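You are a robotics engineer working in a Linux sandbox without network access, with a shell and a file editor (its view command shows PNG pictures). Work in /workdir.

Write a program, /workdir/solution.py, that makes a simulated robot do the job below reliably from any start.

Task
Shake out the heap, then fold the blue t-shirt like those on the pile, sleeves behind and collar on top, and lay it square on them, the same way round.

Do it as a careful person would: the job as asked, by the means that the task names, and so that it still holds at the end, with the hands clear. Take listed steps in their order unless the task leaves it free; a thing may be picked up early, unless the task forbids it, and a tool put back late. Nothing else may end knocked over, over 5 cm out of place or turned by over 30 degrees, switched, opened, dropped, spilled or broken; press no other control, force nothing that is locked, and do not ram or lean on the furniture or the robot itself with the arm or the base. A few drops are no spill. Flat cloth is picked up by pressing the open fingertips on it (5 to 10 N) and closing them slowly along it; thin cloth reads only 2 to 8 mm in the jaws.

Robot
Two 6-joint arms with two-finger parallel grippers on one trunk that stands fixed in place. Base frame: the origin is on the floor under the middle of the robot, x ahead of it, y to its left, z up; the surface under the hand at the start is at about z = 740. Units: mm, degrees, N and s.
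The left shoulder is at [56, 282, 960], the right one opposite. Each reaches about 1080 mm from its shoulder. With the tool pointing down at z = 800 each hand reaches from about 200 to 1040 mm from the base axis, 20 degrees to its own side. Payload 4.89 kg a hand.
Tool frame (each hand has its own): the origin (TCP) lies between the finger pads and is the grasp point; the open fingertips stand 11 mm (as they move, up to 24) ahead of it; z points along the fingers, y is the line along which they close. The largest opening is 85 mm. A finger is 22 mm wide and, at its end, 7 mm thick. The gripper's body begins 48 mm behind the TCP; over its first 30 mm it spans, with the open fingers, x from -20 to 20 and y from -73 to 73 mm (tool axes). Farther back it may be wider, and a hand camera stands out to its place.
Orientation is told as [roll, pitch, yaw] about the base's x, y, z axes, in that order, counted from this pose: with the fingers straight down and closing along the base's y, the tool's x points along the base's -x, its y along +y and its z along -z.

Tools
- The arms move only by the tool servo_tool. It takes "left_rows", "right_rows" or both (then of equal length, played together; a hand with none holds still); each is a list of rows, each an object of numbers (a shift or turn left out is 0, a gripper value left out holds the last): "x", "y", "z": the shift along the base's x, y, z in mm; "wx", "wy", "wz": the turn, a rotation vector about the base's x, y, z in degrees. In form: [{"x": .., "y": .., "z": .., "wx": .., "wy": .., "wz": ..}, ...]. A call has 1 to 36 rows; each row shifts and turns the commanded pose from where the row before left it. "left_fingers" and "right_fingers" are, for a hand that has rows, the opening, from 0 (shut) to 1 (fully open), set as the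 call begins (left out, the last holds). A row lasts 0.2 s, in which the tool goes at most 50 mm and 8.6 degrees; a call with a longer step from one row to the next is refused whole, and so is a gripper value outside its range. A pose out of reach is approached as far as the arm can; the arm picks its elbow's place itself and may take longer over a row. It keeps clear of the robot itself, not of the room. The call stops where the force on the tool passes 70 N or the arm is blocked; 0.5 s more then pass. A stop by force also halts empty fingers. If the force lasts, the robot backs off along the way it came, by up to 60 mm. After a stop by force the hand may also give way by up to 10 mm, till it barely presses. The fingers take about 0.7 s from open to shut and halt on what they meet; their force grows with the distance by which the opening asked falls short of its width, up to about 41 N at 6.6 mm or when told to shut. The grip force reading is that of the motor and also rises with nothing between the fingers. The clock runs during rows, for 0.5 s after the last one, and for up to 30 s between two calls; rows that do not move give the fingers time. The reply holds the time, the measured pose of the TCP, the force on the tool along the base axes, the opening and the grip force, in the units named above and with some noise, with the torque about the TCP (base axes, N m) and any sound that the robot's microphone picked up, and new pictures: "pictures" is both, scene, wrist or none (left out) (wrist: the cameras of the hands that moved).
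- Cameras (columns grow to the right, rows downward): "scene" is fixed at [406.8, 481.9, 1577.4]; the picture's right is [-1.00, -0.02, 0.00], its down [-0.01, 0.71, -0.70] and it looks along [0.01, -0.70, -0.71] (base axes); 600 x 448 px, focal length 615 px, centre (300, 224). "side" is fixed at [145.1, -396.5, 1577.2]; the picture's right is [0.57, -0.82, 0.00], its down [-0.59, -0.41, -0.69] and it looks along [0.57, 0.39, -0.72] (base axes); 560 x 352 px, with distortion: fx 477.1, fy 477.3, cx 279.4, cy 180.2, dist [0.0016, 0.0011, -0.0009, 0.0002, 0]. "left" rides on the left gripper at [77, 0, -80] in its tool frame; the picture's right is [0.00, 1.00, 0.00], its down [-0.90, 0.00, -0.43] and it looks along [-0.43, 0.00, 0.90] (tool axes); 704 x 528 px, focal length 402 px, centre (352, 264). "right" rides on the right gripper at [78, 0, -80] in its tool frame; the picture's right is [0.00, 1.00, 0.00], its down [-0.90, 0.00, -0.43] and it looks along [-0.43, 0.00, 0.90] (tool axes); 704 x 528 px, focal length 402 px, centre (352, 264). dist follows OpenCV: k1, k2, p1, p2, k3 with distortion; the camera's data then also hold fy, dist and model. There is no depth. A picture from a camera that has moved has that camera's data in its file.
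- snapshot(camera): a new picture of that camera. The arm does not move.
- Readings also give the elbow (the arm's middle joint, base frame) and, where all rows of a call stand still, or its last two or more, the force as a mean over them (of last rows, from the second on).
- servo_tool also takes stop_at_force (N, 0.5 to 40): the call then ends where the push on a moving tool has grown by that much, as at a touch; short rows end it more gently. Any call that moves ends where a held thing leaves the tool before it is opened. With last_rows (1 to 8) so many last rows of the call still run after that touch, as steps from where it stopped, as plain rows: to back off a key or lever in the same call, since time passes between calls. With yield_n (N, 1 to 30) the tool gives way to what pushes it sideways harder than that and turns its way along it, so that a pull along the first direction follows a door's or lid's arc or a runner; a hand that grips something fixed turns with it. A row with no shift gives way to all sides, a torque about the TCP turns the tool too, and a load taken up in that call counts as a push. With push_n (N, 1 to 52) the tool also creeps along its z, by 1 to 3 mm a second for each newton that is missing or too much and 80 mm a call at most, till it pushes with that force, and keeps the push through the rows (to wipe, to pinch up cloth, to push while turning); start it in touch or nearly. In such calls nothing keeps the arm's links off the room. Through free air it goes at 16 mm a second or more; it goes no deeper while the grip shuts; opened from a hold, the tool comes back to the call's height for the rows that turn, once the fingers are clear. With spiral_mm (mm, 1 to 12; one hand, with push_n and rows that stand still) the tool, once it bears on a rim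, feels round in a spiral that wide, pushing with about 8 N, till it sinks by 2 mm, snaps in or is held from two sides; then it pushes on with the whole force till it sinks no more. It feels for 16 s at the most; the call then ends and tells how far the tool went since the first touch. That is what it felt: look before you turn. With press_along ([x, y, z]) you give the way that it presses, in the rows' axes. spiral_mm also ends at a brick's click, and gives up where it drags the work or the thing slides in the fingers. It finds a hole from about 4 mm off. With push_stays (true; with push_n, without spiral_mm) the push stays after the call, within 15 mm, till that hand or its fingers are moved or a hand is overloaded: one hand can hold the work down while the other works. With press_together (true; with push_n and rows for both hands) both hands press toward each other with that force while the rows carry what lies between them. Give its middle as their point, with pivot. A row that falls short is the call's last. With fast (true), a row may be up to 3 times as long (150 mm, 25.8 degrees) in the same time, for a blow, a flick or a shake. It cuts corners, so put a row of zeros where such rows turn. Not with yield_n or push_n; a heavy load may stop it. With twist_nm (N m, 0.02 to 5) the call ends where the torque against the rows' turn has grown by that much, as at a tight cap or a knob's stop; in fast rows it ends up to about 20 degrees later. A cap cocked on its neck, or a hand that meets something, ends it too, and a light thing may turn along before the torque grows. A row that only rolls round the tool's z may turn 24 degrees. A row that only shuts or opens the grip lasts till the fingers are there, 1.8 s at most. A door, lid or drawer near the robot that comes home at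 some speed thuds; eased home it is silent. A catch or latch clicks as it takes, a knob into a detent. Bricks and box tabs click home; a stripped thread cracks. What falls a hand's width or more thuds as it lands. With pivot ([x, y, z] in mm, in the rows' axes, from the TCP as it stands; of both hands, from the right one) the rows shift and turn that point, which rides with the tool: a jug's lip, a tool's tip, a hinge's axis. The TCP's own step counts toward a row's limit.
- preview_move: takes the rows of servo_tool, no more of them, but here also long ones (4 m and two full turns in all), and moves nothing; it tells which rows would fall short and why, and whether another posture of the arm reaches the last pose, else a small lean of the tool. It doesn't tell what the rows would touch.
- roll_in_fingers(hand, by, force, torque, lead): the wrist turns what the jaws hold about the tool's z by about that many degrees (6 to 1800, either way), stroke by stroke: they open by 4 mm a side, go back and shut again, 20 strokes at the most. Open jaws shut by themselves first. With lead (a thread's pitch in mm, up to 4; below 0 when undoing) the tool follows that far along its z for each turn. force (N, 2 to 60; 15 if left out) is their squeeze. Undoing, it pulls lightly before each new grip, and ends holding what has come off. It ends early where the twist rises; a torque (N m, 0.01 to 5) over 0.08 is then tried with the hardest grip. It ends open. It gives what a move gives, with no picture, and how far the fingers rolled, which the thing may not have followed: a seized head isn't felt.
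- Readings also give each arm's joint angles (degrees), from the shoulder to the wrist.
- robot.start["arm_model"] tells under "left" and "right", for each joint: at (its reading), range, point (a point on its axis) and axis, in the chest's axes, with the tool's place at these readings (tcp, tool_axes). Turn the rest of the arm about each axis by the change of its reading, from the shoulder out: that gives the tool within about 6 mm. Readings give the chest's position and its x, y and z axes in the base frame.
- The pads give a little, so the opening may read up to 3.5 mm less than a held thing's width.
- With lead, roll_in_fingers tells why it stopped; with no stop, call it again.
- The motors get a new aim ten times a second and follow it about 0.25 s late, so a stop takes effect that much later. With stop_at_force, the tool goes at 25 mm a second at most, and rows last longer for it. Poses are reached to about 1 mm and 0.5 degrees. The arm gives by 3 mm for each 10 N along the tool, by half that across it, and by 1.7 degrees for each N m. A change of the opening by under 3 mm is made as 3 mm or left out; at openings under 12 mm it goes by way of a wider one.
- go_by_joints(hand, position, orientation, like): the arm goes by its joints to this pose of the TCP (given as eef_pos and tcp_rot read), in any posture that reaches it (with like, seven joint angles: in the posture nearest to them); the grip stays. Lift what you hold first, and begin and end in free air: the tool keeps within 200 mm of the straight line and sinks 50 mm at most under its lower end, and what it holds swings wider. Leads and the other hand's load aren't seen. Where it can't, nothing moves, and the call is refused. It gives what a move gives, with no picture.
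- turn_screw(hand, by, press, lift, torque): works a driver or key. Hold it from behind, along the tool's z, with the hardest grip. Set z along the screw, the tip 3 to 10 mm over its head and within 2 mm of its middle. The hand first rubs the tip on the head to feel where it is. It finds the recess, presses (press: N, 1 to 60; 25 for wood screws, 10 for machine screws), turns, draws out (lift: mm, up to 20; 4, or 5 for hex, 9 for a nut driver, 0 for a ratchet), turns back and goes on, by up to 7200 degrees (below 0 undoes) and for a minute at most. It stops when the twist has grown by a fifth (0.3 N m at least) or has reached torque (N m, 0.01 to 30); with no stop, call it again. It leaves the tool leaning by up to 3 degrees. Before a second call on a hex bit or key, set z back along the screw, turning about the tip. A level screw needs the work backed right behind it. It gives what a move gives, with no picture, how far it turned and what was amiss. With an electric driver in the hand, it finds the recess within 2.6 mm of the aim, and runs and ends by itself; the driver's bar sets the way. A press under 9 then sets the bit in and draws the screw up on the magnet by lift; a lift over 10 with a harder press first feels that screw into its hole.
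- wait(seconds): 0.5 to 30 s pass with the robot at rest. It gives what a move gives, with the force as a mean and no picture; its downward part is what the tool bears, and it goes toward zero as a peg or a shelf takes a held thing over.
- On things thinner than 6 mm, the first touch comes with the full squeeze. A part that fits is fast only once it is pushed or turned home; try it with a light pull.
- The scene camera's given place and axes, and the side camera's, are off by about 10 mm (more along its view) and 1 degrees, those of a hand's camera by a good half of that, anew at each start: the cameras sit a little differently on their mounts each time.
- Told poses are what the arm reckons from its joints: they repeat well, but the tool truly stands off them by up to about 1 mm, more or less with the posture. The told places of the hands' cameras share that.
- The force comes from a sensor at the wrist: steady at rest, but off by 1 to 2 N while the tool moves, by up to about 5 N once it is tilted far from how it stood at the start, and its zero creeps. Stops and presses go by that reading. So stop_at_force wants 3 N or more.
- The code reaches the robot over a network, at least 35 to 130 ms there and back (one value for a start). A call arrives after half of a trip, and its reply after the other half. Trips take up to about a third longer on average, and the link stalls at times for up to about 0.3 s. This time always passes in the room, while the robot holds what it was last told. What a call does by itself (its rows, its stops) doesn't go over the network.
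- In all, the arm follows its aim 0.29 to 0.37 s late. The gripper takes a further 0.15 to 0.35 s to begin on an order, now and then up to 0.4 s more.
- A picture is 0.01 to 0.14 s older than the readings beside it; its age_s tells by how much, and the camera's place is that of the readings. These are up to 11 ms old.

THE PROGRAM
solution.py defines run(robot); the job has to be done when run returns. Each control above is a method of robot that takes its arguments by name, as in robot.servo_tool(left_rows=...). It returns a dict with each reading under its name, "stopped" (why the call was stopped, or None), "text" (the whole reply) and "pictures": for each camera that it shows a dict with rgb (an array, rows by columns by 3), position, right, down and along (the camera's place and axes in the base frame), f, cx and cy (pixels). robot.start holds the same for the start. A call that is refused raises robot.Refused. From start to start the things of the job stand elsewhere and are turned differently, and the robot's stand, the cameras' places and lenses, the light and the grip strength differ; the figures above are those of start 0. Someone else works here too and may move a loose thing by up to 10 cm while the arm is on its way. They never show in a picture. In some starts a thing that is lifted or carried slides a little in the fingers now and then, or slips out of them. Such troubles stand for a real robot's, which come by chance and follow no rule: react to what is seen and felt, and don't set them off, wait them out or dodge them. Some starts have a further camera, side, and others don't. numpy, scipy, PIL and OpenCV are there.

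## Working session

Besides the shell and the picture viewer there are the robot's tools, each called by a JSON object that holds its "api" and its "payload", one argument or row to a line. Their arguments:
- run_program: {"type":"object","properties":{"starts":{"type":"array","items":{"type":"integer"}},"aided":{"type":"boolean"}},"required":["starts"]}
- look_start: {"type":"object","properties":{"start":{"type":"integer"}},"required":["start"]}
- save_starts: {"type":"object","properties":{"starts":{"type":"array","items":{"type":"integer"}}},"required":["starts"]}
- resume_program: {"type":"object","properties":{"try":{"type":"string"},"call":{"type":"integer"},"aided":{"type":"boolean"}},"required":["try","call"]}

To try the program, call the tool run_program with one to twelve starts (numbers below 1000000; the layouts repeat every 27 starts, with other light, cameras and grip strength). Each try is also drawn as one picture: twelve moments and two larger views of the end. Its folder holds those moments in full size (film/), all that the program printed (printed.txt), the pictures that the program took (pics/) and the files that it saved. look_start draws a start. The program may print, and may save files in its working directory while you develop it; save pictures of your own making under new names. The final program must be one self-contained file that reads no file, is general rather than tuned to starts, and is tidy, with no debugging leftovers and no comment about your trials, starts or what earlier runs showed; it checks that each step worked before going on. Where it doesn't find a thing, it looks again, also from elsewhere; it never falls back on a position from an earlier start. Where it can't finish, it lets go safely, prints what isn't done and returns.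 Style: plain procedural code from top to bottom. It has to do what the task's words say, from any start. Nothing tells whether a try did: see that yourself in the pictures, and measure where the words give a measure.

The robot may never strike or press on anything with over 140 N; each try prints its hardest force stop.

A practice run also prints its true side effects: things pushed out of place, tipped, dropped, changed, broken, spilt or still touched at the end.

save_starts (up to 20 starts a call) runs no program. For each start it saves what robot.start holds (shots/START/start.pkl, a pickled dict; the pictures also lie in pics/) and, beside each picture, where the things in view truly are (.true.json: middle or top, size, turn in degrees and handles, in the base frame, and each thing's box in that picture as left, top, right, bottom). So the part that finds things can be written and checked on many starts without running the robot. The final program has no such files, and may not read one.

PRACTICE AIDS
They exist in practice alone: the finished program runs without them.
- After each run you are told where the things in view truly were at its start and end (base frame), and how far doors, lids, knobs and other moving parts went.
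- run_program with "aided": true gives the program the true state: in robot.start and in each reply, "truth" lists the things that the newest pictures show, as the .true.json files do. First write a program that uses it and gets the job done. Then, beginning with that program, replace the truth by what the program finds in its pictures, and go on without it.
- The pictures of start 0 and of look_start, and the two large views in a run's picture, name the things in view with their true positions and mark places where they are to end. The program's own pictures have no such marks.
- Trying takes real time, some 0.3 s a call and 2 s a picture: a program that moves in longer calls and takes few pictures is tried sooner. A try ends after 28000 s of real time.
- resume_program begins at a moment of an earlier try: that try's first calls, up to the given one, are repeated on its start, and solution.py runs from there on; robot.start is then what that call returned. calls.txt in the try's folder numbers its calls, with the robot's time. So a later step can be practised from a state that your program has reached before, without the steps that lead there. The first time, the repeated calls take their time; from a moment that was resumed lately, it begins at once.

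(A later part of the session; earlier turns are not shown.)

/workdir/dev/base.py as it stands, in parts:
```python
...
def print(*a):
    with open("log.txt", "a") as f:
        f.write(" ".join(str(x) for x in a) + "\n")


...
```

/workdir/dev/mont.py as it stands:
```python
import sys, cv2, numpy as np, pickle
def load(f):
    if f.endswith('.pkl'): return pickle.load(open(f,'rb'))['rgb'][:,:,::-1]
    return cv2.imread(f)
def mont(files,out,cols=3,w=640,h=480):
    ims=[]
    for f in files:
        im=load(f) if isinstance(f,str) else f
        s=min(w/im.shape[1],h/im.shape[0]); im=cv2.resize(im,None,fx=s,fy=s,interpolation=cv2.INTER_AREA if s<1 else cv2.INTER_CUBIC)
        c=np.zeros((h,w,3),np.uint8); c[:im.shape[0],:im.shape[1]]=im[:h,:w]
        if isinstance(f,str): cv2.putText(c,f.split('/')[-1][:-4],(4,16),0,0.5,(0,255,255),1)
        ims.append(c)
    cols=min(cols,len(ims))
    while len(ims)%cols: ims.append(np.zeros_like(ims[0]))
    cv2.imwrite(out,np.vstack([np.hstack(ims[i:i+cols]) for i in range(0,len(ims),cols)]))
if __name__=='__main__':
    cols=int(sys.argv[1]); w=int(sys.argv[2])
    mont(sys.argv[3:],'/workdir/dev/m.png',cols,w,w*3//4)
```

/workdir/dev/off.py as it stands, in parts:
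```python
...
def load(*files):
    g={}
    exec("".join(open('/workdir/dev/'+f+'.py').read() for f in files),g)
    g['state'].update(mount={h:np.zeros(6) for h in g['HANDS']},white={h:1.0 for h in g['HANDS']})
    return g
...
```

```bash
cd /workdir/dev; cat dbg.py fake.py off.py x1.py t3.py; ls old; ls ../runs | head -100
```

```text
# ---- development only
import time, pickle, inspect
T0 = time.time()
def log(*a):
    with open("log.txt", "a") as f:
        f.write(" ".join(str(np.round(x, 1).tolist() if isinstance(x, (np.ndarray, float)) else x) for x in a) + "\n")
def where():
    return "/".join(f.function for f in inspect.stack(0)[2:7][::-1] if not f.function.startswith("<"))
def shirt_truth(r):
    return [(t["own_corners"], t["neck"], t["top_z"], t["corners"]) if "own_corners" in t else (t["centre"], t["yaw"]) for t in r.get("truth") or [] if "shirt" in t["name"]]
def keep():
    return {k: v for k, v in state.items() if k not in ("robot", "reading", "map")}
class Logged:
    def __init__(s, robot):
        s.r = robot; s.n = 0; s.k = 0; s.start = robot.start; s.Refused = robot.Refused
    def note(s, r, tag):
        s.n += 1
        log("#%d" % s.n, tag, "t=%.1f real=%.0f" % (r["time_s"], time.time() - T0), "STOP " + r["stopped"][:90] if r.get("stopped") else "")
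        for h in HANDS:
            log("    ", h, r[h + "_eef_pos"], r[h + "_tcp_rot"], "F", r[h + "_contact_force"], "w", r[h + "_gripper_width"], r[h + "_finger_force"], r[h + "_joint angles"])
        extra = [l for l in r.get("text", "").split("\n") if not l.startswith(("time_s", "left", "right", "chest", "stopped in row"))]
        if extra: log("     text", " | ".join(extra)[:400])
        return r
    def servo_tool(s, **a): return s.note(s.r.servo_tool(**a), where())
    def wait(s, **a): return s.note(s.r.wait(**a), where())
    def snapshot(s, camera):
        r = s.r.snapshot(camera=camera); s.n += 1; s.k += 1
        name = "v_%03d_%s" % (s.k, camera)
        pickle.dump(dict(r["pictures"][camera], truth=r.get("truth"), where=where(), state=keep(), reading={k: v for k, v in state["reading"].items() if k != "pictures"}), open(name + ".pkl", "wb"))
        log("#%d" % s.n, "snap", name, where(), shirt_truth(r))
        return r
_run = run
def run(robot):
    _run(Logged(robot))
"""Kinematic stand-in for dry runs of the motion code."""
import sys, numpy as np, os
from scipy.spatial.transform import Rotation as Rot
DOWN = np.diag([-1.0, 1.0, -1.0]); M = np.diag([1.0, -1, 1])
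def roll(h, p, R):
    if h == "right": p, R = M @ p, M @ R @ M
    a = R[:, 2]; w = p - 242 * a - [60, 420, 960]
    out = np.sqrt(max(w[0] ** 2 + w[1] ** 2 - 134 ** 2, 1)); sw = np.arctan2(w[1], w[0]) + np.arctan2(134, out)
    side = np.array([-np.sin(sw), np.cos(sw), 0]); link = np.cross(a, side); link /= np.linalg.norm(link)
    return np.degrees(np.arctan2(np.cross(link, R[:, 0]) @ a, -link @ R[:, 0])), np.degrees(np.arccos(a @ side))
class Fake:
    class Refused(Exception): pass
    def __init__(s, g, L=(600, 270, 1050), R=(600, -270, 1050), loud=False):
        s.p = {"left": np.array(L, float), "right": np.array(R, float)}; s.R = {h: DOWN.copy() for h in s.p}; s.w = {h: 85.0 for h in s.p}; s.t = 0; s.g = g; s.loud = loud
        s.start = s.read(); s.floor = 767; s.taut = 770
    def read(s, stopped=None):
        r = dict(time_s=s.t, stopped=stopped, text="", pictures={})
        for h in s.p:
            r[h + "_eef_pos"] = s.p[h].round(1).tolist(); r[h + "_tcp_rot"] = Rot.from_matrix(s.R[h] @ DOWN).as_euler("xyz", degrees=True).round(2).tolist()
            r[h + "_contact_force"] = [0, 0, 0]; r[h + "_gripper_width"] = s.w[h]; r[h + "_finger_force"] = 0
        return r
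    def wait(s, seconds): s.t += seconds; return s.read()
    def servo_tool(s, **a):
        import inspect
        n = max(len(a.get(h + "_rows", [])) for h in s.p); assert 1 <= n <= 36
        worst = np.array([0, 999, 999, 0, 0, 0, 0.]); stopped = None
        for h in s.p:
            if h + "_fingers" in a: s.w[h] = max(4, 85 * a[h + "_fingers"])
        for i in range(n):
            for h in s.p:
                if h + "_rows" in a:
                    r = a[h + "_rows"][i]; d = np.array([r.get(k, 0) for k in "xyz"]); w = np.array([r.get("w" + k, 0) for k in "xyz"])
                    k = 3 if a.get("fast") else 1
                    assert np.linalg.norm(d) <= 50 * k and np.linalg.norm(w) <= 8.6 * k
                    s.p[h] = s.p[h] + d; s.R[h] = Rot.from_rotvec(w, degrees=True).as_matrix() @ s.R[h]
                    if "stop_at_force" in a and d[2] < -5 and s.p[h][2] < s.floor: s.p[h][2] = s.floor; stopped = "changed by as much"
            if a.get("stop_at_force", 9) < 4 and np.linalg.norm(s.p["left"] - s.p["right"]) > s.taut:
                e = s.p["left"] - s.p["right"]; e *= (1 - s.taut / np.linalg.norm(e)) / 2; s.p["left"] -= e; s.p["right"] += e; stopped = "changed by as much"
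            q = {h: s.g["posture"](h, s.p[h], s.R[h]) for h in s.p}; ro = {h: roll(h, s.p[h], s.R[h]) for h in s.p}
            worst = np.array([max(worst[0], *(q[h][0] for h in q)), min(worst[1], *(q[h][0] for h in q)), min(worst[2], s.g["gaps"](q["left"][1], q["right"][1]).min()), max(worst[3], *(abs(ro[h][0]) for h in q)),
                              max(worst[4], *(abs(ro[h][1] - 90) for h in q)), max(worst[5], *(s.g["overreach"](*q[h])[3:].max() for h in q)), max(worst[6], *(s.g["overreach"](*q[h])[2] for h in q))])
            s.t += 0.2
            if stopped: break
        s.t += 0.5
        r = s.read(stopped)
        bad = [k for k, b in zip("far near gap roll flat wall low".split(), [worst[0] > 810, worst[1] < 185, worst[2] < 98, worst[3] > 170, worst[4] > 75, worst[5] > 12, worst[6] > 12]) if b]
        if bad or s.loud:
            print("  %5.1f n=%2d" % (s.t, n), "/".join(f.function for f in inspect.stack(0)[2:6][::-1]), worst.round().astype(int).tolist(), *(str(np.round(r[h + k]).astype(int).tolist()) for h in s.p for k in ("_eef_pos", "_tcp_rot")), *bad)
        return r
"""offline helpers: load module, build views from saved pictures"""
import pickle, sys, glob, json, numpy as np, cv2
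sys.path.insert(0,'/workdir/dev')
from mont import mont
LAY={22:(200,-422),24:(300,-422),0:(215,-450),1:(245,-580),2:(400,-615),3:(395,-420),4:(505,-325),5:(452,-585),6:(340,-280),7:(350,30),8:(448,-155),9:(295,-528),10:(408,-430),11:(445,-545),12:(445,-370),13:(398,-320),14:(243,-380),15:(495,-495),16:(405,-328),17:(295,-130),18:(548,-467),19:(195,-527),20:(445,-530),21:(288,-643),23:(300,-120),25:(492,-515),26:(365,-75)}
def load(*files):
    g={}
    exec("".join(open('/workdir/dev/'+f+'.py').read() for f in files),g)
    g['state'].update(mount={h:np.zeros(6) for h in g['HANDS']},white={h:1.0 for h in g['HANDS']})
    return g
class Replay:
    def __init__(s,p): s.p=p
    def snapshot(s,camera): return {"pictures":{camera:s.p}}
def view(g,f,hand=None):
    p=pickle.load(open(f,'rb'))
    hand=hand or p.get('hand') or ('left' if f.endswith(('left.pkl','_l.pkl')) else 'right')
    g['state'].update(robot=Replay(p),reading=p['reading'])
    v=g['take'](hand); v['truth']=p.get('truth'); return v
def show(g,colours,box,marks=(),lines=(),text='',seen=None,zoom=1):
    im=np.clip(colours[...,::-1]*190,0,255).astype(np.uint8).copy()
    if seen is not None: im[~seen]//=3
    a=g['cells_of'](np.array(box[:2])); b=g['cells_of'](np.array(box[2:]))
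    a=np.maximum(a,0); im=np.ascontiguousarray(im[a[0]:b[0],a[1]:b[1]][::-1,::-1]); b=a+im.shape[:2]
    im=cv2.resize(im,None,fx=zoom,fy=zoom,interpolation=cv2.INTER_CUBIC)
    def px(p):
        c=(np.asarray(p,float)[...,:2]-g['spots_of']([0,0]))/g['CELL']
        return np.rint(np.stack([(b[1]-0.5-c[...,1])*zoom,(b[0]-0.5-c[...,0])*zoom],-1)).astype(np.int32)
    for l in lines: cv2.polylines(im,[px(l)],True,(0,255,0),1)
    for name,p in marks:
        q=tuple(map(int,px(p))); col=(0,0,255) if name[:1].isupper() else (0,255,255)
        cv2.circle(im,q,2,col,-1); cv2.putText(im,name,(q[0]+4,q[1]),0,0.4,col,1)
    cv2.putText(im,str(text),(3,14),0,0.5,(0,0,255),1)
    return im
def truth(s):
    return json.load(open(glob.glob('/workdir/shots/%d/pics/*scene.true.json'%(s%27))[0]))['things']

LAY={k:(round(x/50)*50,round((y+22)/50)*50-22) for k,(x,y) in LAY.items()}
LAY[0]=(250,-472); LAY[9]=(300,-522); LAY[15]=(500,-472); LAY=dict(sorted(LAY.items()))

PILE={0:(530,508,-105),1:(477,382,-91),2:(709,338,-100),3:(621,598,-91),4:(791,655,-92),5:(736,370,-83),6:(630,691,-93),7:(584,997,-94),8:(727,800,-97),9:(607,440,-85),10:(724,529,-94),11:(713,455,-98),12:(759,574,-81),13:(639,619,-85),14:(564,581,-95),19:(543,438,-99),20:(738,429,-88),21:(533,332,-84),22:(412,550,-89),24:(546,522,-83),25:(785,472,-86),26:(563,943,-90),
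15:(790,500,-90),16:(690,640,-90),17:(590,840,-90),18:(810,510,-80),23:(590,840,-90)}
def run(robot):
    state.clear()
    state.update(robot=robot, reading=robot.start, mount={h: np.zeros(6) for h in HANDS})
    state["far corner"] = np.array([1e4, 1e4])
    survey_table()
    log("table", state["near corner"], state["far corner"], state["mount"])
    c = state["near corner"]
    look({"left": c + [320, 960], "right": c + [240, 370]})
    look({"left": c + [320, 960], "right": c + [240, 370]}, 500, 0)
    set_fingers(HANDS, 0)
    set_fingers(HANDS, 22)
from off import *
from fake import Fake
for s,c in LAY.items():
    g=load('motion','see','x1'); c=np.array(c,float)
    g['take']=lambda h:{'hand':h}; g['white_of']=lambda v:1; g['rough_table']=lambda v:np.r_[c,c+[700,1220]]; g['fit_table']=lambda v,e:e; g['log']=lambda *a:0
    f=Fake(g); print(s); g['run'](f)
print(f.t)
e1.py
e10.py
e11.py
e12.py
e13.py
e14.py
e15.py
e16.py
e17.py
e18.py
e19.py
e2.py
e20.py
e21.py
e22.py
e23.py
e24.py
e25.py
e26.py
e3.py
e4.py
e5.py
e6.py
e7.py
e8.py
e9.py
motion_old.py
002_start1
004_start0
005_start1
005_start10
005_start11
005_start12
005_start2
005_start3
005_start4
005_start5
005_start6
005_start7
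005_start8
005_start9
006_start13
006_start14
006_start15
006_start16
006_start17
006_start18
006_start19
006_start20
006_start21
006_start23
006_start25
006_start26
007_start10
008_start10
009_start10
010_start10
011_start10
012_start10
013_start10
014_start10
015_start10
016_start0
017_start10
018_start10
019_start10
020_start10
021_start10
022_start10
023_start10
024_start10
025_start10
026_start10
027_start10
028_start10
029_start10
030_start10
031_start10
032_start0
032_start10
032_start18
032_start19
032_start2
032_start21
032_start22
032_start24
032_start26
032_start4
032_start7
032_start8
```

```bash
cd /workdir/dev/old; for f in e3 e4 e5 e6 e7; do echo "=== $f"; cat $f.py; done; grep -n "def pinch" -A28 motion_old.py
```

```text
=== e3
def run(robot):
    begin(robot)
    t = truth()
    c = np.array(t["own_corners"][2]); m = np.array(t["centre"])
    d = (m - c)[:2] / np.linalg.norm((m - c)[:2])
    yaw = np.degrees(np.arctan2(d[1], d[0])) - 90
    go("left", [400, 350, 1200], rpy(0, -30, -50))
    pinch("right", c[:2] + 12 * d, rpy(0, 0, yaw), width=50, above=930, z0=800)
    snap("right")
    path(right=[([c[0], c[1], 1000], None), ([650, -100, 1400], rpy(0, -50, 20)), ([650, -100, 1740], rpy(0, -90, 20))], tag="lift")
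    go("left", [350, 350, 1300], rpy(0, -55, -55))
    snap("left"); snap("scene")
    rows = []
    for i in range(3):
        rows += [dict(z=-120.0), dict(z=0.0), dict(z=120.0), dict(z=0.0)]
    note(robot.servo_tool(right_rows=rows, fast=True), "shake")
    note(robot.wait(seconds=1.0))
    snap("left"); snap("scene")
=== e4
def run(robot):
    begin(robot)
    path(right=[([680, 120, 1560], rpy(0, -75, 30)), ([680, 100, 1480], rpy(0, -70, 30)), ([680, -150, 1200], rpy(0, -40, 30))],
         left=[([400, 450, 1300], rpy(0, -20, -40))] * 3, tag="trail")
    go("left", [560, 200, 1150], rpy(0, 0, 0))
    snap("left"); snap("scene")
    t = truth()
    c = np.array(t["own_corners"][0]); m = pos("right")
    d = (m - c)[:2] / np.linalg.norm((m - c)[:2])
    yaw = np.degrees(np.arctan2(d[1], d[0])) + 90
    pinch("left", c[:2] + 15 * d, rpy(0, 0, yaw), width=50, above=860, z0=790)
    snap("left")
    path(left=[([c[0], c[1], 900], None), ([680, 250, 1300], rpy())], right=[(None, None), ([680, -400, 1300], rpy())], tag="lift")
    snap("scene"); snap("side"); snap("left")
    path(left=[([680, 330, 1300], rpy())], right=[([680, -480, 1300], rpy())], tag="stretch", stop_at_force=4)
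    snap("scene"); snap("side"); snap("left")
=== e5
def run(robot):
    begin(robot)
    snap("left")
    c = np.array(truth()["own_corners"][0]) + [0, 0, 22]
    R = rpy(0, -80, -40)
    a = R[:, 2]
    go("left", c - 200 * a, R)
    snap("left")
    c = np.array(truth()["own_corners"][0]) + [0, 0, 22]
    go("left", c + 8 * a, R, step=35)
    fingers("left", 0.0)
    snap("left")
    path(left=[([660, 100, 1150], rpy(0, -50, -30)), ([760, 230, 1330], rpy(0, -20, -20))], right=[([660, -250, 1600], rpy(0, -60, 20)), ([760, -450, 1330], rpy(0, -20, 20))], tag="lift")
    path(left=[([760, 290, 1330], None)], right=[([760, -510, 1330], None)], tag="stretch", stop_at_force=3)
    snap("scene"); snap("side")
    L, Rr = pos("left"), pos("right")
    path(left=[([880, L[1] - 10, 1250], rpy(0, -30, -20)), ([880, L[1] - 10, 1130], None), ([480, L[1] - 10, 790], rpy(0, 0, 0))],
         right=[([880, -410, 1250], rpy(0, -30, 20)), ([880, -410, 1130], None), ([480, -410, 790], rpy(0, 0, 0))], tag="lay") if False else None
    sh = -400 - Rr[1]
    yl, yr = L[1] + sh - 8, -400
    path(left=[([880, yl, 1300], rpy(0, -30, -20)), ([880, yl, 1150], None), ([480, yl, 790], rpy(0, 0, 0))],
         right=[([880, yr, 1300], rpy(0, -30, 20)), ([880, yr, 1150], None), ([480, yr, 790], rpy(0, 0, 0))], tag="lay")
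    path(left=[(None, None)], right=[(None, None)], lf=0.6, rf=0.6, rest=1)
    path(left=[([480, yl, 900], None), ([480, 250, 1350], rpy(0, 5, 0))], right=[([480, yr, 900], None), ([480, -150, 1350], rpy(0, 5, 0))], lf=1.0, rf=1.0)
    snap("left"); snap("right")
=== e6
def run(robot):
    begin(robot)
    pinch2(([473, 358], rpy(0, 0, -40)), ([858, -82], rpy(0, 0, -36)))
    snap("left"); snap("right")
    path(left=[([520, 330, 1000], rpy(0, 0, -55)), ([700, 230, 1470], rpy(0, -20, 0) @ DOWN @ rpy(0, 0, -90))],
         right=[([830, -150, 1000], rpy(0, 0, -55)), ([700, -310, 1390], rpy(0, -20, 0) @ DOWN @ rpy(0, 0, -90))], tag="lift")
    path(left=[([700, 290, 1470], None)], right=[([700, -370, 1390], None)], tag="stretch", stop_at_force=3)
    L, Rr = pos("left"), pos("right")
    path(left=[(L - [0, 5, 0], None)], right=[(Rr + [0, 5, 0], None)])
    shake(-100.0, 2)
    snap("scene"); snap("side")
    yl, yr = pos("left")[1], pos("right")[1]
    T = rpy(0, -55, 0) @ DOWN @ rpy(0, 0, -90); V = rpy(0, 0, -90)
    u1 = 470
    path(left=[([980, yl, 1360], T), ([980, yl, 1320], T), ([u1 + 20, yl, 880], V), ([u1 - 80, yl, 785], V)],
         right=[([980, yr, 1280], T), ([980, yr, 1240], T), ([u1 + 20, yr, 800], V), ([u1, yr, 775], V)], tag="lay", step=35)
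    snap("scene"); snap("side")
    path(left=[([u1 - 45, yl, 830], V), ([u1, yl, 840], V), ([u1 + 45, yl, 820], V), ([u1 + 70, yl, 785], V)], step=25, tag="fold")
    path(left=[(None, None)], right=[(None, None)], lf=0.4, rf=0.4, rest=1)
    park_look()
=== e7
def run(robot):
    begin(robot)
    V = rpy(0, 0, -90)
    pinch2(([812, 245], V), ([935, -240], V))
    path(left=arc([812, 245], [665, 245], 55, V), right=arc([935, -240], [540, -240], 130, V), step=30, tag="fold2")
    path(left=[(None, None)], right=[(None, None)], lf=0.4, rf=0.4, rest=1)
    park_look(name="a")
    V = rpy(0, 0, 0)
    go("right", [450, -450, 1100], V)
    pinch2(([605, 247], V), None)
    path(left=arc([605, 247], [600, -300], 120, V, n=8, z1=790), step=30, tag="fold3")
    snap("scene"); snap("side")
    fingers("left", 0.4)
    park_look(name="b")
    go("right", [450, -450, 1100], V)
    pinch2(([598, -45], V), None, width=60)
    snap("left")
    path(left=[([598, -150, 1000], V), ([620, -150, 1200], V), ([800, 200, 1220], rpy(0, 0, -60)), ([900, 495, 1200], lean(-95, 20, 0))], tag="carry", step=35)
    snap("scene"); snap("side")
    path(left=[([900, 495, 1160], lean(-95, 20, 0)), ([590, 520, 850], rpy(0, 0, -95)), ([560, 523, 815], rpy(0, 0, -95))], tag="lay", step=25)
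    fingers("left", 0.5)
    park_look(yl=430, name="c")
179:def pinch(spots, width=44, push=7, top=TABLE + 10):
180-    """Press the open fingertips on the cloth at {hand: (xy, attitude)} and close them."""
181-    move({h: [(at(xy, top + 120), R), (at(xy, top + 42), R)] for h, (xy, R) in spots.items()}, fingers=width)
182-    for h in spots:
183-        if not move({h: [(at(position(h), TABLE - 5), attitude(h))]}, stop_at_force=4):
184-            raise Trouble("the fingers found no surface")
185-    set_fingers(spots, 0, push_n=push)
186-    if min(opening(h) for h in spots) < 1.0:
187-        raise Trouble("a pinch came up empty")
188-
189-
190-def let_go(hands, away, width=22):
191-    set_fingers(hands, width)
192-    shift(hands, away, step=25)
```

```bash
cd /workdir/dev/old; for f in e20 e21 e22 e23 e24 e25 e26; do echo "=== $f"; cat $f.py; done
```

```text
=== e20
def run(robot):
    begin(robot)
    y = -198; r = 72
    def tool(s, tilt, out=12):
        return Rot.from_rotvec([0, -tilt, 0], degrees=True).as_matrix() @ Rot.from_rotvec([-s * out, 0, 0], degrees=True).as_matrix() @ rpy(0, 0, -90 * s)
    def mv(W, **kw):
        both([([x, y + r, z], tool(1, t)) for x, z, t in W], [([x, y - r, z], tool(-1, t)) for x, z, t in W], **kw)
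    path(left=[([560, 50, 1000], tool(1, 0))], right=[([560, -330, 1000], tool(-1, 0))], tag="pre")
    pinch2(([560, y + r], tool(1, 0)), ([560, y - r], tool(-1, 0)), width=56, z0=795, push=12)
    snap("scene")
    r += 2
    mv([(560, 800, 0), (680, 960, 10), (820, 1130, 30), (880, 1150, 45)], tag="lift", step=30, rest=3)
    snap("scene"); snap("side")
    mv([(900, 1115, 45), (620, 815, 40), (560, 770, 40)], tag="lay", step=30)
    snap("scene")
    path(left=[(None, None)], right=[(None, None)], lf=0.25, rf=0.25, rest=1)
    L, Rr = pos("left"), pos("right")
    path(left=[(L + [-50, 0, 45], None)], right=[(Rr + [-50, 0, 45], None)], step=25)
    park_look(xl=520, yl=200, xr=560, yr=-200, z=1250, name="a")
=== e21
def Ry(t): return Rot.from_rotvec([0, -t, 0], degrees=True).as_matrix()
def tuck(P_up, P_down, out, stretch=6):
    L, Rr = pos("left"), pos("right")
    L[1] += stretch; Rr[1] -= stretch
    V = rpy(0, 0, -90)
    both([([L[0] + a, L[1], b], V) for a, b in P_up], [([Rr[0] + a, Rr[1], b], V) for a, b in P_up], tag="up", step=35, rest=2)
    both([([L[0] + a, L[1], b], Ry(t) @ V) for a, b, t in P_down], [([Rr[0] + a, Rr[1], b], Ry(t) @ V) for a, b, t in P_down], tag="down", step=25)
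    path(left=[(None, None)], right=[(None, None)], lf=0.25, rf=0.25, rest=1)
    L, Rr = pos("left"), pos("right")
    path(left=[(L + [out, 0, 30], None)], right=[(Rr + [out, 0, 30], None)], step=25)
def run(robot):
    begin(robot)
    pinch2(([473, 358], rpy(0, 0, -40)), ([842, -104], rpy(0, 0, -36)), width=44, push=8)
    V = rpy(0, 0, -90); W = rpy(0, 0, -80)
    path(left=[([500, 330, 1000], rpy(0, 0, -55)), ([500, 210, 1310], W)],
         right=[([780, -150, 1000], rpy(0, 0, -55)), ([400, -330, 1310], W)], tag="lift")
    path(left=[([510, 265, 1310], None)], right=[([390, -385, 1310], None)], tag="stretch", stop_at_force=3)
    L, Rr = pos("left"), pos("right")
    path(left=[(L - [0, 4, 0], None)], right=[(Rr + [0, 4, 0], None)])
    shake(-60.0, 2)
    d = pos("left") - pos("right"); d[2] = 0
    P = [np.array(p, float) for p in ([320, -345, 1280], [360, -345, 1190], [750, -345, 790], [770, -345, 772])]
    path(left=[(p + d, W) for p in P], right=[(p, W) for p in P], tag="lay", step=35)
    fingers("left", 0.6)
    go("left", pos("left") + [0, 0, 100])
    go("left", [600, 200, 1200], rpy(0, 0, 0))
    snap("left", "f")
    t = truth()
    C, D = np.array(t["own_corners"][1]), np.array(t["own_corners"][0])
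    H = (C + D) / 2 + (D - C) / np.linalg.norm(D - C) * 112
    pinch2(([H[0], H[1] - 24], V), None, width=44, above=830, push=8)
    go("right", None, V)
    tuck([(0, 800), (-120, 930), (-310, 1035)], [(-5, 785, 0), (25, 772, 0)], 25)
    park_look(name="a")
    t = truth()
    C, N = np.array(t["own_corners"][1]), np.array(t["neck"])
    pinch2(([C[0] + 118, C[1] - 24], V), ([N[0] + 11 - 118, N[1] + 20], V), width=44, push=8)
    tuck([(5, 800), (55, 900), (130, 965), (265, 990)], [(5, 787, 25), (-18, 770, 35)], -35)
    park_look(name="b")
=== e22
def tool(s, yaw, tilt, out):
    """s=+1 left, -1 right; yaw = direction from right to left hand"""
    Z = Rot.from_rotvec([0, 0, yaw - 90], degrees=True).as_matrix()
    return Z @ Rot.from_rotvec([0, -tilt, 0], degrees=True).as_matrix() @ Rot.from_rotvec([-s * out, 0, 0], degrees=True).as_matrix() @ rpy(0, 0, -90 * s)
def run(robot):
    begin(robot)
    path(left=[([700, 200, 1100], rpy(0, 0, -90)), ([792, 50, 1000], tool(1, 0, 0, 6))], right=[([560, -200, 1100], rpy(0, 0, 0)), ([600, -100, 1000], tool(-1, 0, 0, 14))], tag="pre")
    pinch2(([789, -24], tool(1, 0, 0, 6)), ([636, -24], tool(-1, 0, 0, 14)), width=80, z0=790, push=16)
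    c = np.array([712.5, -24]); r = 76.5 + 2
    def pair(c, yaw, z, tilt=0):
        u = np.array([np.cos(np.radians(yaw)), np.sin(np.radians(yaw))])
        return ([*(c + r * u), z], tool(1, yaw, tilt, 6)), ([*(c - r * u), z], tool(-1, yaw, tilt, 14))
    def mv(W, **kw):
        both([w[0] for w in W], [w[1] for w in W], **kw)
    mv([pair(c, 0, 800), pair(c, 0, 1000)], tag="lift", step=45)
    snap("scene")
    mv([pair(c + [0, -30], 0, 1150)], tag="lift", step=45)
    snap("scene")
    mv([pair(c + [-10, -60], 30, 1150), pair(c + [0, -100], 60, 1150, 10), pair(c + [60, -150], 90, 1150, 25)], tag="turn", step=35, turn=6)
    snap("scene"); snap("side")
    y = -180
    mv([pair(np.array([900, y]), 90, 1160, 50), pair(np.array([900, y]), 90, 1110, 50), pair(np.array([620, y]), 90, 815, 40), pair(np.array([560, y]), 90, 770, 40)], tag="lay", step=30)
    snap("scene")
    path(left=[(None, None)], right=[(None, None)], lf=0.3, rf=0.3, rest=1)
    L, Rr = pos("left"), pos("right")
    path(left=[(L + [-50, 0, 45], None)], right=[(Rr + [-50, 0, 45], None)], step=25)
    park_look(xl=520, yl=200, xr=560, yr=-200, z=1250, name="a")
=== e23
def Ry(t): return Rot.from_rotvec([0, -t, 0], degrees=True).as_matrix()
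def Rx(t): return Rot.from_rotvec([t, 0, 0], degrees=True).as_matrix()
def release(d, f=0.25):
    path(left=[(None, None)], right=[(None, None)], lf=f, rf=f, rest=1)
    path(left=[(pos("left") + d, None)], right=[(pos("right") + d, None)], step=25)
def run(robot):
    begin(robot)
    pinch2(([490, 228], rpy(0, 0, -40)), ([850, -84], rpy(0, 0, -36)), width=44, push=7)
    V = rpy(0, 0, -90)
    both([([520, 220, 1000], rpy(0, 0, -55)), ([700, 130, 1330], V)],
         [([800, -150, 1000], rpy(0, 0, -55)), ([700, -320, 1330], V)], tag="lift")
    path(left=[([700, 180, 1330], None)], right=[([700, -370, 1330], None)], tag="stretch", stop_at_force=3)
    L, Rr = pos("left"), pos("right")
    path(left=[(L - [0, 4, 0], None)], right=[(Rr + [0, 4, 0], None)])
    shake(-60.0, 2)
    snap("scene"); snap("side")
    yl, yr = pos("left")[1], pos("right")[1]
    P = [(1000, 1290, 55), (1000, 1235, 55), (520, 800, 40), (465, 768, 40)]
    both([([x, yl, z], Ry(t) @ V) for x, z, t in P], [([x, yr, z], Ry(t) @ V) for x, z, t in P], tag="lay", step=35)
    snap("scene")
    release([-45, 0, 40])
    park_look(name="a")
    t = truth()
    C, A, N = np.array(t["own_corners"][1]), np.array(t["own_corners"][2]), np.array(t["neck"])
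=== e24
def Ry(t): return Rot.from_rotvec([0, -t, 0], degrees=True).as_matrix()
def Rx(t): return Rot.from_rotvec([t, 0, 0], degrees=True).as_matrix()
def release(d, f=0.25):
    path(left=[(None, None)], right=[(None, None)], lf=f, rf=f, rest=1)
    path(left=[(pos("left") + d, None)], right=[(pos("right") + d, None)], step=25)
def run(robot):
    begin(robot)
    V0 = rpy(0, 0, 0)
    path(left=[([712, 300, 950], V0)], right=[([500, 150, 950], V0)], tag="pre")
    pinch2(([708, 250], V0), ([511, 248], V0), width=56, z0=795, push=12)
    P = [(610, 238, 820, 0), (608, 130, 930, 0), (605, -30, 980, 10), (602, -200, 920, 25), (600, -320, 800, 35), (600, -335, 776, 35)]
    both([([x + 100, y, z], Rx(t) @ V0) for x, y, z, t in P], [([x - 100, y, z], Rx(t) @ V0) for x, y, z, t in P], step=35, tag="hem")
    snap("scene")
    release([0, -30, 40])
    path(left=[([640, 0, 1100], V0), ([480, 200, 1300], V0)], right=[([480, -300, 1100], V0), ([480, -200, 1250], V0)], lf=1.0, rf=1.0)
    snap("right", "a_r")
=== e25
def pair(c, way, z, r, Rl, Rr=None):
    c, way = np.array(c, float), np.array(way, float)
    return (at(c + r * way, z), Rl), (at(c - r * way, z), Rl if Rr is None else Rr)
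def mv(W, **kw):
    return move({"left": [w[0] for w in W], "right": [w[1] for w in W]}, **kw)
def run(robot):
    begin(robot)
    V0 = tool(0)
    move({"left": [([480, 330, 1000], V0)], "right": [([720, 100, 1000], V0)]})
    pinch({"left": ([511, 248], V0), "right": ([708, 250], V0)}, width=56, push=12, top=755)
    P = [(610, 238, 820, 0), (608, 130, 930, 0), (605, -30, 980, 0), (602, -200, 920, 10), (600, -320, 800, 15), (600, -335, 778, 15)]
    mv([pair([x, y], [-1, 0], z, 100, tool(0, t, Y)) for x, y, z, t in P], step=35)
    snap("scene")
    let_go(HANDS, [0, -15, 45])
    park()
=== e26
def pair(c, way, z, r, Rl, Rr=None):
    c, way = np.array(c, float), np.array(way, float)
    return (at(c + r * way, z), Rl), (at(c - r * way, z), Rl if Rr is None else Rr)
def mv(W, **kw):
    return move({"left": [w[0] for w in W], "right": [w[1] for w in W]}, **kw)
def hold(c, a, z, r, tilt=0):
    """a: 0 with left near, -90 with left on the left"""
    Q = turn(Z, a)
    return pair(c, (Q @ -X)[:2], z, r, tool(a, tilt, Q @ Y), tool(a, tilt, Q @ Y))
def run(robot):
    begin(robot)
    move({"left": [([480, 50, 1000], tool(0))], "right": [([700, -100, 1000], tool(0))]})
    L, R = hold([595, -70], 0, 0, 88)
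    pinch({"left": (L[0], L[1]), "right": (R[0], R[1])}, width=56, push=12, top=765)
    snap("scene")
    r = 90
    mv([hold([595, -75], 0, 810, r), hold([595, -170], 0, 980, r), hold([595, -280], 0, 1130, r)], step=35)
    snap("scene")
    mv([hold([610, -260], -30, 1140, r), hold([650, -220], -60, 1140, r, 10), hold([740, -190], -90, 1140, r, 25)], step=35)
    snap("scene"); snap("side")
    y = -180
    mv([hold([880, y], -90, 1130, r, 45), hold([880, y], -90, 1080, r, 45), hold([620, y], -90, 815, r, 40), hold([560, y], -90, 772, r, 40)], step=30)
    snap("scene")
    let_go(HANDS, [-50, 0, 45])
    park(x=540)
```

```bash
cd /workdir/dev; grep -n "def pinch" -A22 base.py; grep -n "def arc" -A10 base.py; grep -n "def rpy" -A4 base.py; cat old/e8.py old/e9.py old/e10.py old/e11.py; cat mont.py
```

```text
133:def pinch(h, xy, R, width=50, push=7, above=860, z0=790):
134-    go(h, [xy[0], xy[1], above], R, f=width / 85, tag="above")
135-    go(h, [xy[0], xy[1], z0], R, tag="down")
136-    go(h, [xy[0], xy[1], 745], R, stop_at_force=4, tag="touch")
137-    note(S["robot"].servo_tool(**{h + "_rows": [dict(x=0.0)] * 2}, push_n=push), "press")
138-    note(S["robot"].servo_tool(**{h + "_rows": [dict(x=0.0)] * 2, h + "_fingers": 0.0}, push_n=push), "shut")
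139-
140-
141-def see(c, name=None):
142-    r = S["robot"].snapshot(camera=c)
143-    S["truth"] = r.get("truth")
144-    S["r"].pop("truth", None)
145-    p = r["pictures"][c]
146-    S["k"] = S.get("k", 0) + 1
147-    pickle.dump(dict(p, truth=r.get("truth"), reading={k: v for k, v in S["r"].items() if k != "pictures"}), open("v_%s.pkl" % (name or "%02d_%s" % (S["k"], c)), "wb"))
148-    print("snap", c, name, "real=%.0f" % (time.time() - S["t0"]), [t for t in r.get("truth") or [] if t["name"] == "blue t-shirt"])
149-    return p
150-
151-
152-snap = see
153-
154-
155:def pinch2(L, R, width=50, push=7, above=860, z0=782):
156-    """L, R: (xy, rotation) or None"""
157-    g = {h: v for h, v in (("left", L), ("right", R)) if v is not None}
158-    f = {h[0] + "f": width / 85 for h in g}
159-    path(**{h: [([*v[0], above], v[1]), ([*v[0], z0], v[1])] for h, v in g.items()}, **f, tag="above")
160-    for h, v in g.items():
161-        go(h, [*v[0], 745], v[1], stop_at_force=4, tag="touch")
162-    note(S["robot"].servo_tool(**{h + "_rows": [dict(x=0.0)] * 2 for h in g}, **{h + "_fingers": 0.0 for h in g}, push_n=push), "shut")
163-
164-
165-def shake(amp=100.0, n=2, hands=HANDS, axis="z"):
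166-    rows = []
167-    for i in range(n):
168-        rows += [{axis: amp}, dict(z=0.0), {axis: -amp}, dict(z=0.0)]
169-    note(S["robot"].servo_tool(**{h + "_rows": rows for h in hands}, fast=True), "shake")
170-
171-
172-def park_look(xl=480, yl=250, xr=480, yr=-150, z=1350, name=None):
173-    L, Rr = pos("left"), pos("right")
174-    path(left=[(L + [0, 0, 100], None), ([xl, yl, z], rpy(0, 0, 0))], right=[(Rr + [0, 0, 100], None), ([xr, yr, z], rpy(0, 0, 0))], tag="park")
175-    path(left=[(None, None)], right=[(None, None)], lf=1.0, rf=1.0)
176-    snap("left", name and name + "_l"); snap("right", name and name + "_r")
177-
185:def arc(a, b, h, R, n=6, z1=780, z0=768):
186-    a, b = np.array(a, float), np.array(b, float)
187-    out = []
188-    for i in range(1, n + 1):
189-        t = i / n
190-        s = 0.5 * t + 0.5 * (1 - np.cos(np.pi * t)) / 2
191-        p = a + (b - a) * s
192-        out.append(([p[0], p[1], z0 + (z1 - z0) * t + h * np.sin(np.pi * t)], R))
193-    return out
194-
195-
16:def rpy(roll=0.0, pitch=0.0, yaw=0.0):
17-    return Rot.from_euler("xyz", [roll, pitch, yaw], degrees=True).as_matrix() @ DOWN
18-
19-
20-def pos(h):
def run(robot):
    begin(robot)
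    V0 = rpy(0, 0, 0)
    path(left=[([480, 100, 1100], V0)], right=[([718, -350, 1000], V0)], tag="pre")
    pinch2(([484, -322], V0), ([718, -348], V0))
    snap("side")
    def T(d, az=0): return lean(-90, d, az)
    path(left=[([484, -300, 850], V0), ([500, -120, 1020], rpy(0, 0, -30)), ([600, 80, 1220], lean(-65, 15, 0)), ([700, 200, 1420], T(45))],
         right=[([718, -326, 850], V0), ([700, -240, 1020], rpy(0, 0, -30)), ([700, -132, 1220], lean(-65, 15, 0)), ([700, -34, 1420], T(45))], tag="lift", step=35)
    snap("scene"); snap("side")
    yl, yr = 274, 40
    path(left=[([900, yl, 1390], T(70, -10)), ([900, yl, 1350], T(70, -10)), ([560, yl, 1060], T(10)), ([560, yl, 1060], T(10))],
         right=[([900, yr, 1390], T(70, 20)), ([900, yr, 1350], T(70, 20)), ([560, yr, 1060], T(10)), ([560, yr, 1060], T(10))], tag="lay1", step=30)
    snap("scene"); snap("side")
    path(left=[([700, yl, 960], T(10)), ([820, yl, 830], T(10)), ([860, yl, 785], T(10))],
         right=[([700, yr, 960], T(15, 20)), ([820, yr, 830], T(15, 20)), ([860, yr, 785], T(15, 20))], tag="lay2", step=25)
    path(left=[(None, None)], right=[(None, None)], lf=0.4, rf=0.4, rest=1)
    park_look(xl=520, yl=300, xr=520, yr=-50, z=1300, name="a")
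def run(robot):
    begin(robot)
    V0 = rpy(0, 0, 0)
    path(left=[([480, 100, 1100], V0)], right=[([725, -100, 1000], V0)], tag="pre")
    pinch2(([478, -48], V0), ([728, -62], V0), z0=800)
    snap("scene")
    def T(d, az=0): return lean(-90, d, az)
    path(left=[([478, -100, 870], V0), ([500, -80, 1020], rpy(0, 0, -15)), ([600, 40, 1180], lean(-55, 10, 0)), ([750, 200, 1180], T(20))],
         right=[([728, -114, 870], V0), ([740, -150, 1020], rpy(0, 0, -15)), ([740, -168, 1180], lean(-55, 10, 0)), ([750, -52, 1180], T(20))], tag="lift", step=35)
    snap("scene"); snap("side")
    yl, yr = 292, 40
    path(left=[([930, yl, 1170], T(45, -10)), ([930, yl, 1130], T(45, -10)), ([650, yl, 850], T(10)), ([570, yl, 790], T(0))],
         right=[([930, yr, 1170], T(45, 20)), ([930, yr, 1130], T(45, 20)), ([650, yr, 850], T(10)), ([570, yr, 790], T(0))], tag="lay1", step=30)
    snap("scene")
    path(left=[(None, None)], right=[(None, None)], lf=0.5, rf=0.5, rest=1)
    park_look(xl=520, yl=300, xr=520, yr=-50, z=1300, name="a")
def run(robot):
    begin(robot)
    V0 = rpy(0, 0, 0)
    p, R = aim([560, -120, 1150], [760, 330, 700], (0.3, 1, 0.3))
    go("right", p, R)
    pinch2(([700, 298], V0), None, z0=800)
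    snap("right")
    go("left", [700, 310, 830], V0, step=20)
    snap("right")
    go("left", [702, 420, 830], V0, step=20)
    snap("right")
    go("left", [706, 520, 825], V0, step=20)
    snap("right")
    go("left", [712, 628, 820], V0, step=20)
    snap("right")
    go("left", [712, 632, 808], V0, step=20, stop_at_force=3)
    fingers("left", 0.5)
    path(left=[([712, 632, 900], None), ([600, 430, 1250], V0)])
    fingers("left", 1.0)
    snap("left", "a"); snap("right")
def run(robot):
    begin(robot)
    V = rpy(0, 0, -90)
    go("left", [600, 430, 1250], rpy(0, 0, 0))
    snap("left", "a")
    print(S["truth"])
    go("left", [515, 520, 900], V, f=0.0)
    go("left", [515, 520, 772], V)
    go("left", [600, 520, 772], V, stop_at_force=20)
    go("left", [515, 520, 772], V)
    path(left=[([515, 520, 900], V), ([600, 430, 1250], rpy(0, 0, 0))], lf=1.0)
    snap("left", "b")
    print(S["truth"])
import sys, cv2, numpy as np, pickle
def load(f):
    if f.endswith('.pkl'): return pickle.load(open(f,'rb'))['rgb'][:,:,::-1]
    return cv2.imread(f)
def mont(files,out,cols=3,w=640,h=480):
    ims=[]
    for f in files:
        im=load(f) if isinstance(f,str) else f
        s=min(w/im.shape[1],h/im.shape[0]); im=cv2.resize(im,None,fx=s,fy=s,interpolation=cv2.INTER_AREA if s<1 else cv2.INTER_CUBIC)
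        c=np.zeros((h,w,3),np.uint8); c[:im.shape[0],:im.shape[1]]=im[:h,:w]
        if isinstance(f,str): cv2.putText(c,f.split('/')[-1][:-4],(4,16),0,0.5,(0,255,255),1)
        ims.append(c)
    cols=min(cols,len(ims))
    while len(ims)%cols: ims.append(np.zeros_like(ims[0]))
    cv2.imwrite(out,np.vstack([np.hstack(ims[i:i+cols]) for i in range(0,len(ims),cols)]))
if __name__=='__main__':
    cols=int(sys.argv[1]); w=int(sys.argv[2])
    mont(sys.argv[3:],'/workdir/dev/m.png',cols,w,w*3//4)
```

```bash
cd /workdir/runs; ls 007_start10 008_start10 009_start10 025_start10 027_start10 030_start10 031_start10 032_start10; cat 032_start10/calls.txt | head -40; python3 -c "
import json,glob
print(json.dumps(json.load(open(glob.glob('/workdir/shots/10/pics/*scene.true.json')[0]))['things']))"
```

```text
007_start10:
calls.txt
film
film.png
log.txt
pics
printed.txt
solution.py
v_01_right.pkl
v_02_left.pkl
v_03_scene.pkl
v_04_left.pkl
v_05_scene.pkl

008_start10:
calls.txt
film
film.png
log.txt
pics
printed.txt
solution.py
v_01_left.pkl
v_02_scene.pkl
v_03_left.pkl
v_04_scene.pkl
v_05_side.pkl
v_06_left.pkl
v_07_scene.pkl
v_08_side.pkl
v_09_left.pkl

009_start10:
calls.txt
film
film.png
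log.txt
pics
printed.txt
solution.py
v_01_left.pkl
v_02_left.pkl
v_03_left.pkl
v_04_scene.pkl
v_05_side.pkl
v_06_left.pkl
v_07_right.pkl

025_start10:
calls.txt
film
film.png
log.txt
pics
printed.txt
solution.py
v_a_l.pkl
v_a_r.pkl
v_b_l.pkl
v_b_r.pkl
v_f.pkl

027_start10:
calls.txt
film
film.png
log.txt
pics
printed.txt
solution.py
v_01_scene.pkl
v_02_side.pkl
v_03_scene.pkl
v_a_l.pkl
v_a_r.pkl

030_start10:
calls.txt
film
film.png
log.txt
pics
printed.txt
solution.py
v_01_scene.pkl
v_a_l.pkl
v_a_r.pkl

031_start10:
calls.txt
film
film.png
log.txt
pics
printed.txt
solution.py
v_01_scene.pkl
v_02_scene.pkl
v_03_scene.pkl
v_04_side.pkl
v_05_scene.pkl
v_a_l.pkl
v_a_r.pkl

032_start10:
calls.txt
film
film.png
log.txt
pics
printed.txt
solution.py
v_001_left.pkl
v_002_right.pkl
v_003_left.pkl
v_004_right.pkl
v_005_left.pkl
v_006_right.pkl
v_007_left.pkl
v_008_right.pkl
v_009_left.pkl
v_010_right.pkl
v_011_left.pkl
v_012_right.pkl
v_013_left.pkl
v_014_right.pkl
v_015_left.pkl
v_016_right.pkl
v_017_left.pkl
v_018_right.pkl
1 3.3 s servo_tool
2 3.4 s snapshot
3 3.5 s snapshot
4 5.1 s servo_tool
5 5.2 s snapshot
6 5.3 s snapshot
7 8.9 s servo_tool
8 9.0 s snapshot
9 9.1 s snapshot
10 11.9 s servo_tool
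11 12.0 s snapshot
12 12.1 s snapshot
13 15.4 s servo_tool
14 15.6 s snapshot
15 15.7 s snapshot
16 20.6 s servo_tool
17 20.7 s snapshot
18 20.8 s snapshot
19 23.6 s servo_tool
20 23.7 s snapshot
21 23.8 s snapshot
22 26.6 s servo_tool
23 26.7 s snapshot
24 26.8 s snapshot
25 30.2 s servo_tool
26 30.3 s snapshot
27 30.4 s snapshot
28 32.5 s servo_tool
29 34.3 s servo_tool
[{"name": "blue t-shirt", "centre": [670.0, -36.0, 784.0], "corners": [[576.0, 30.0, 743.0], [615.0, -187.0, 747.0], [761.0, -132.0, 742.0], [729.0, 43.0, 802.0]], "top_z": 884.0, "own_corners": [[577.0, -50.0, 744.0], [680.0, -16.0, 742.0], [598.0, -169.0, 752.0], [598.0, 20.0, 741.0]], "lies_open": 0.12, "neck": [783.0, -61.0, 744.0], "box": [129, 268, 311, 429]}]
```

```bash
cd /workdir/dev; R=../runs; python3 mont.py 4 440 $R/032_start10/v_016_right.pkl $R/007_start10/v_04_left.pkl $R/009_start10/v_02_left.pkl $R/009_start10/v_07_right.pkl $R/025_start10/v_f.pkl $R/027_start10/v_a_r.pkl $R/011_start10/v_a_r.pkl $R/031_start10/v_a_r.pkl && echo ok
```

```text
ok
```

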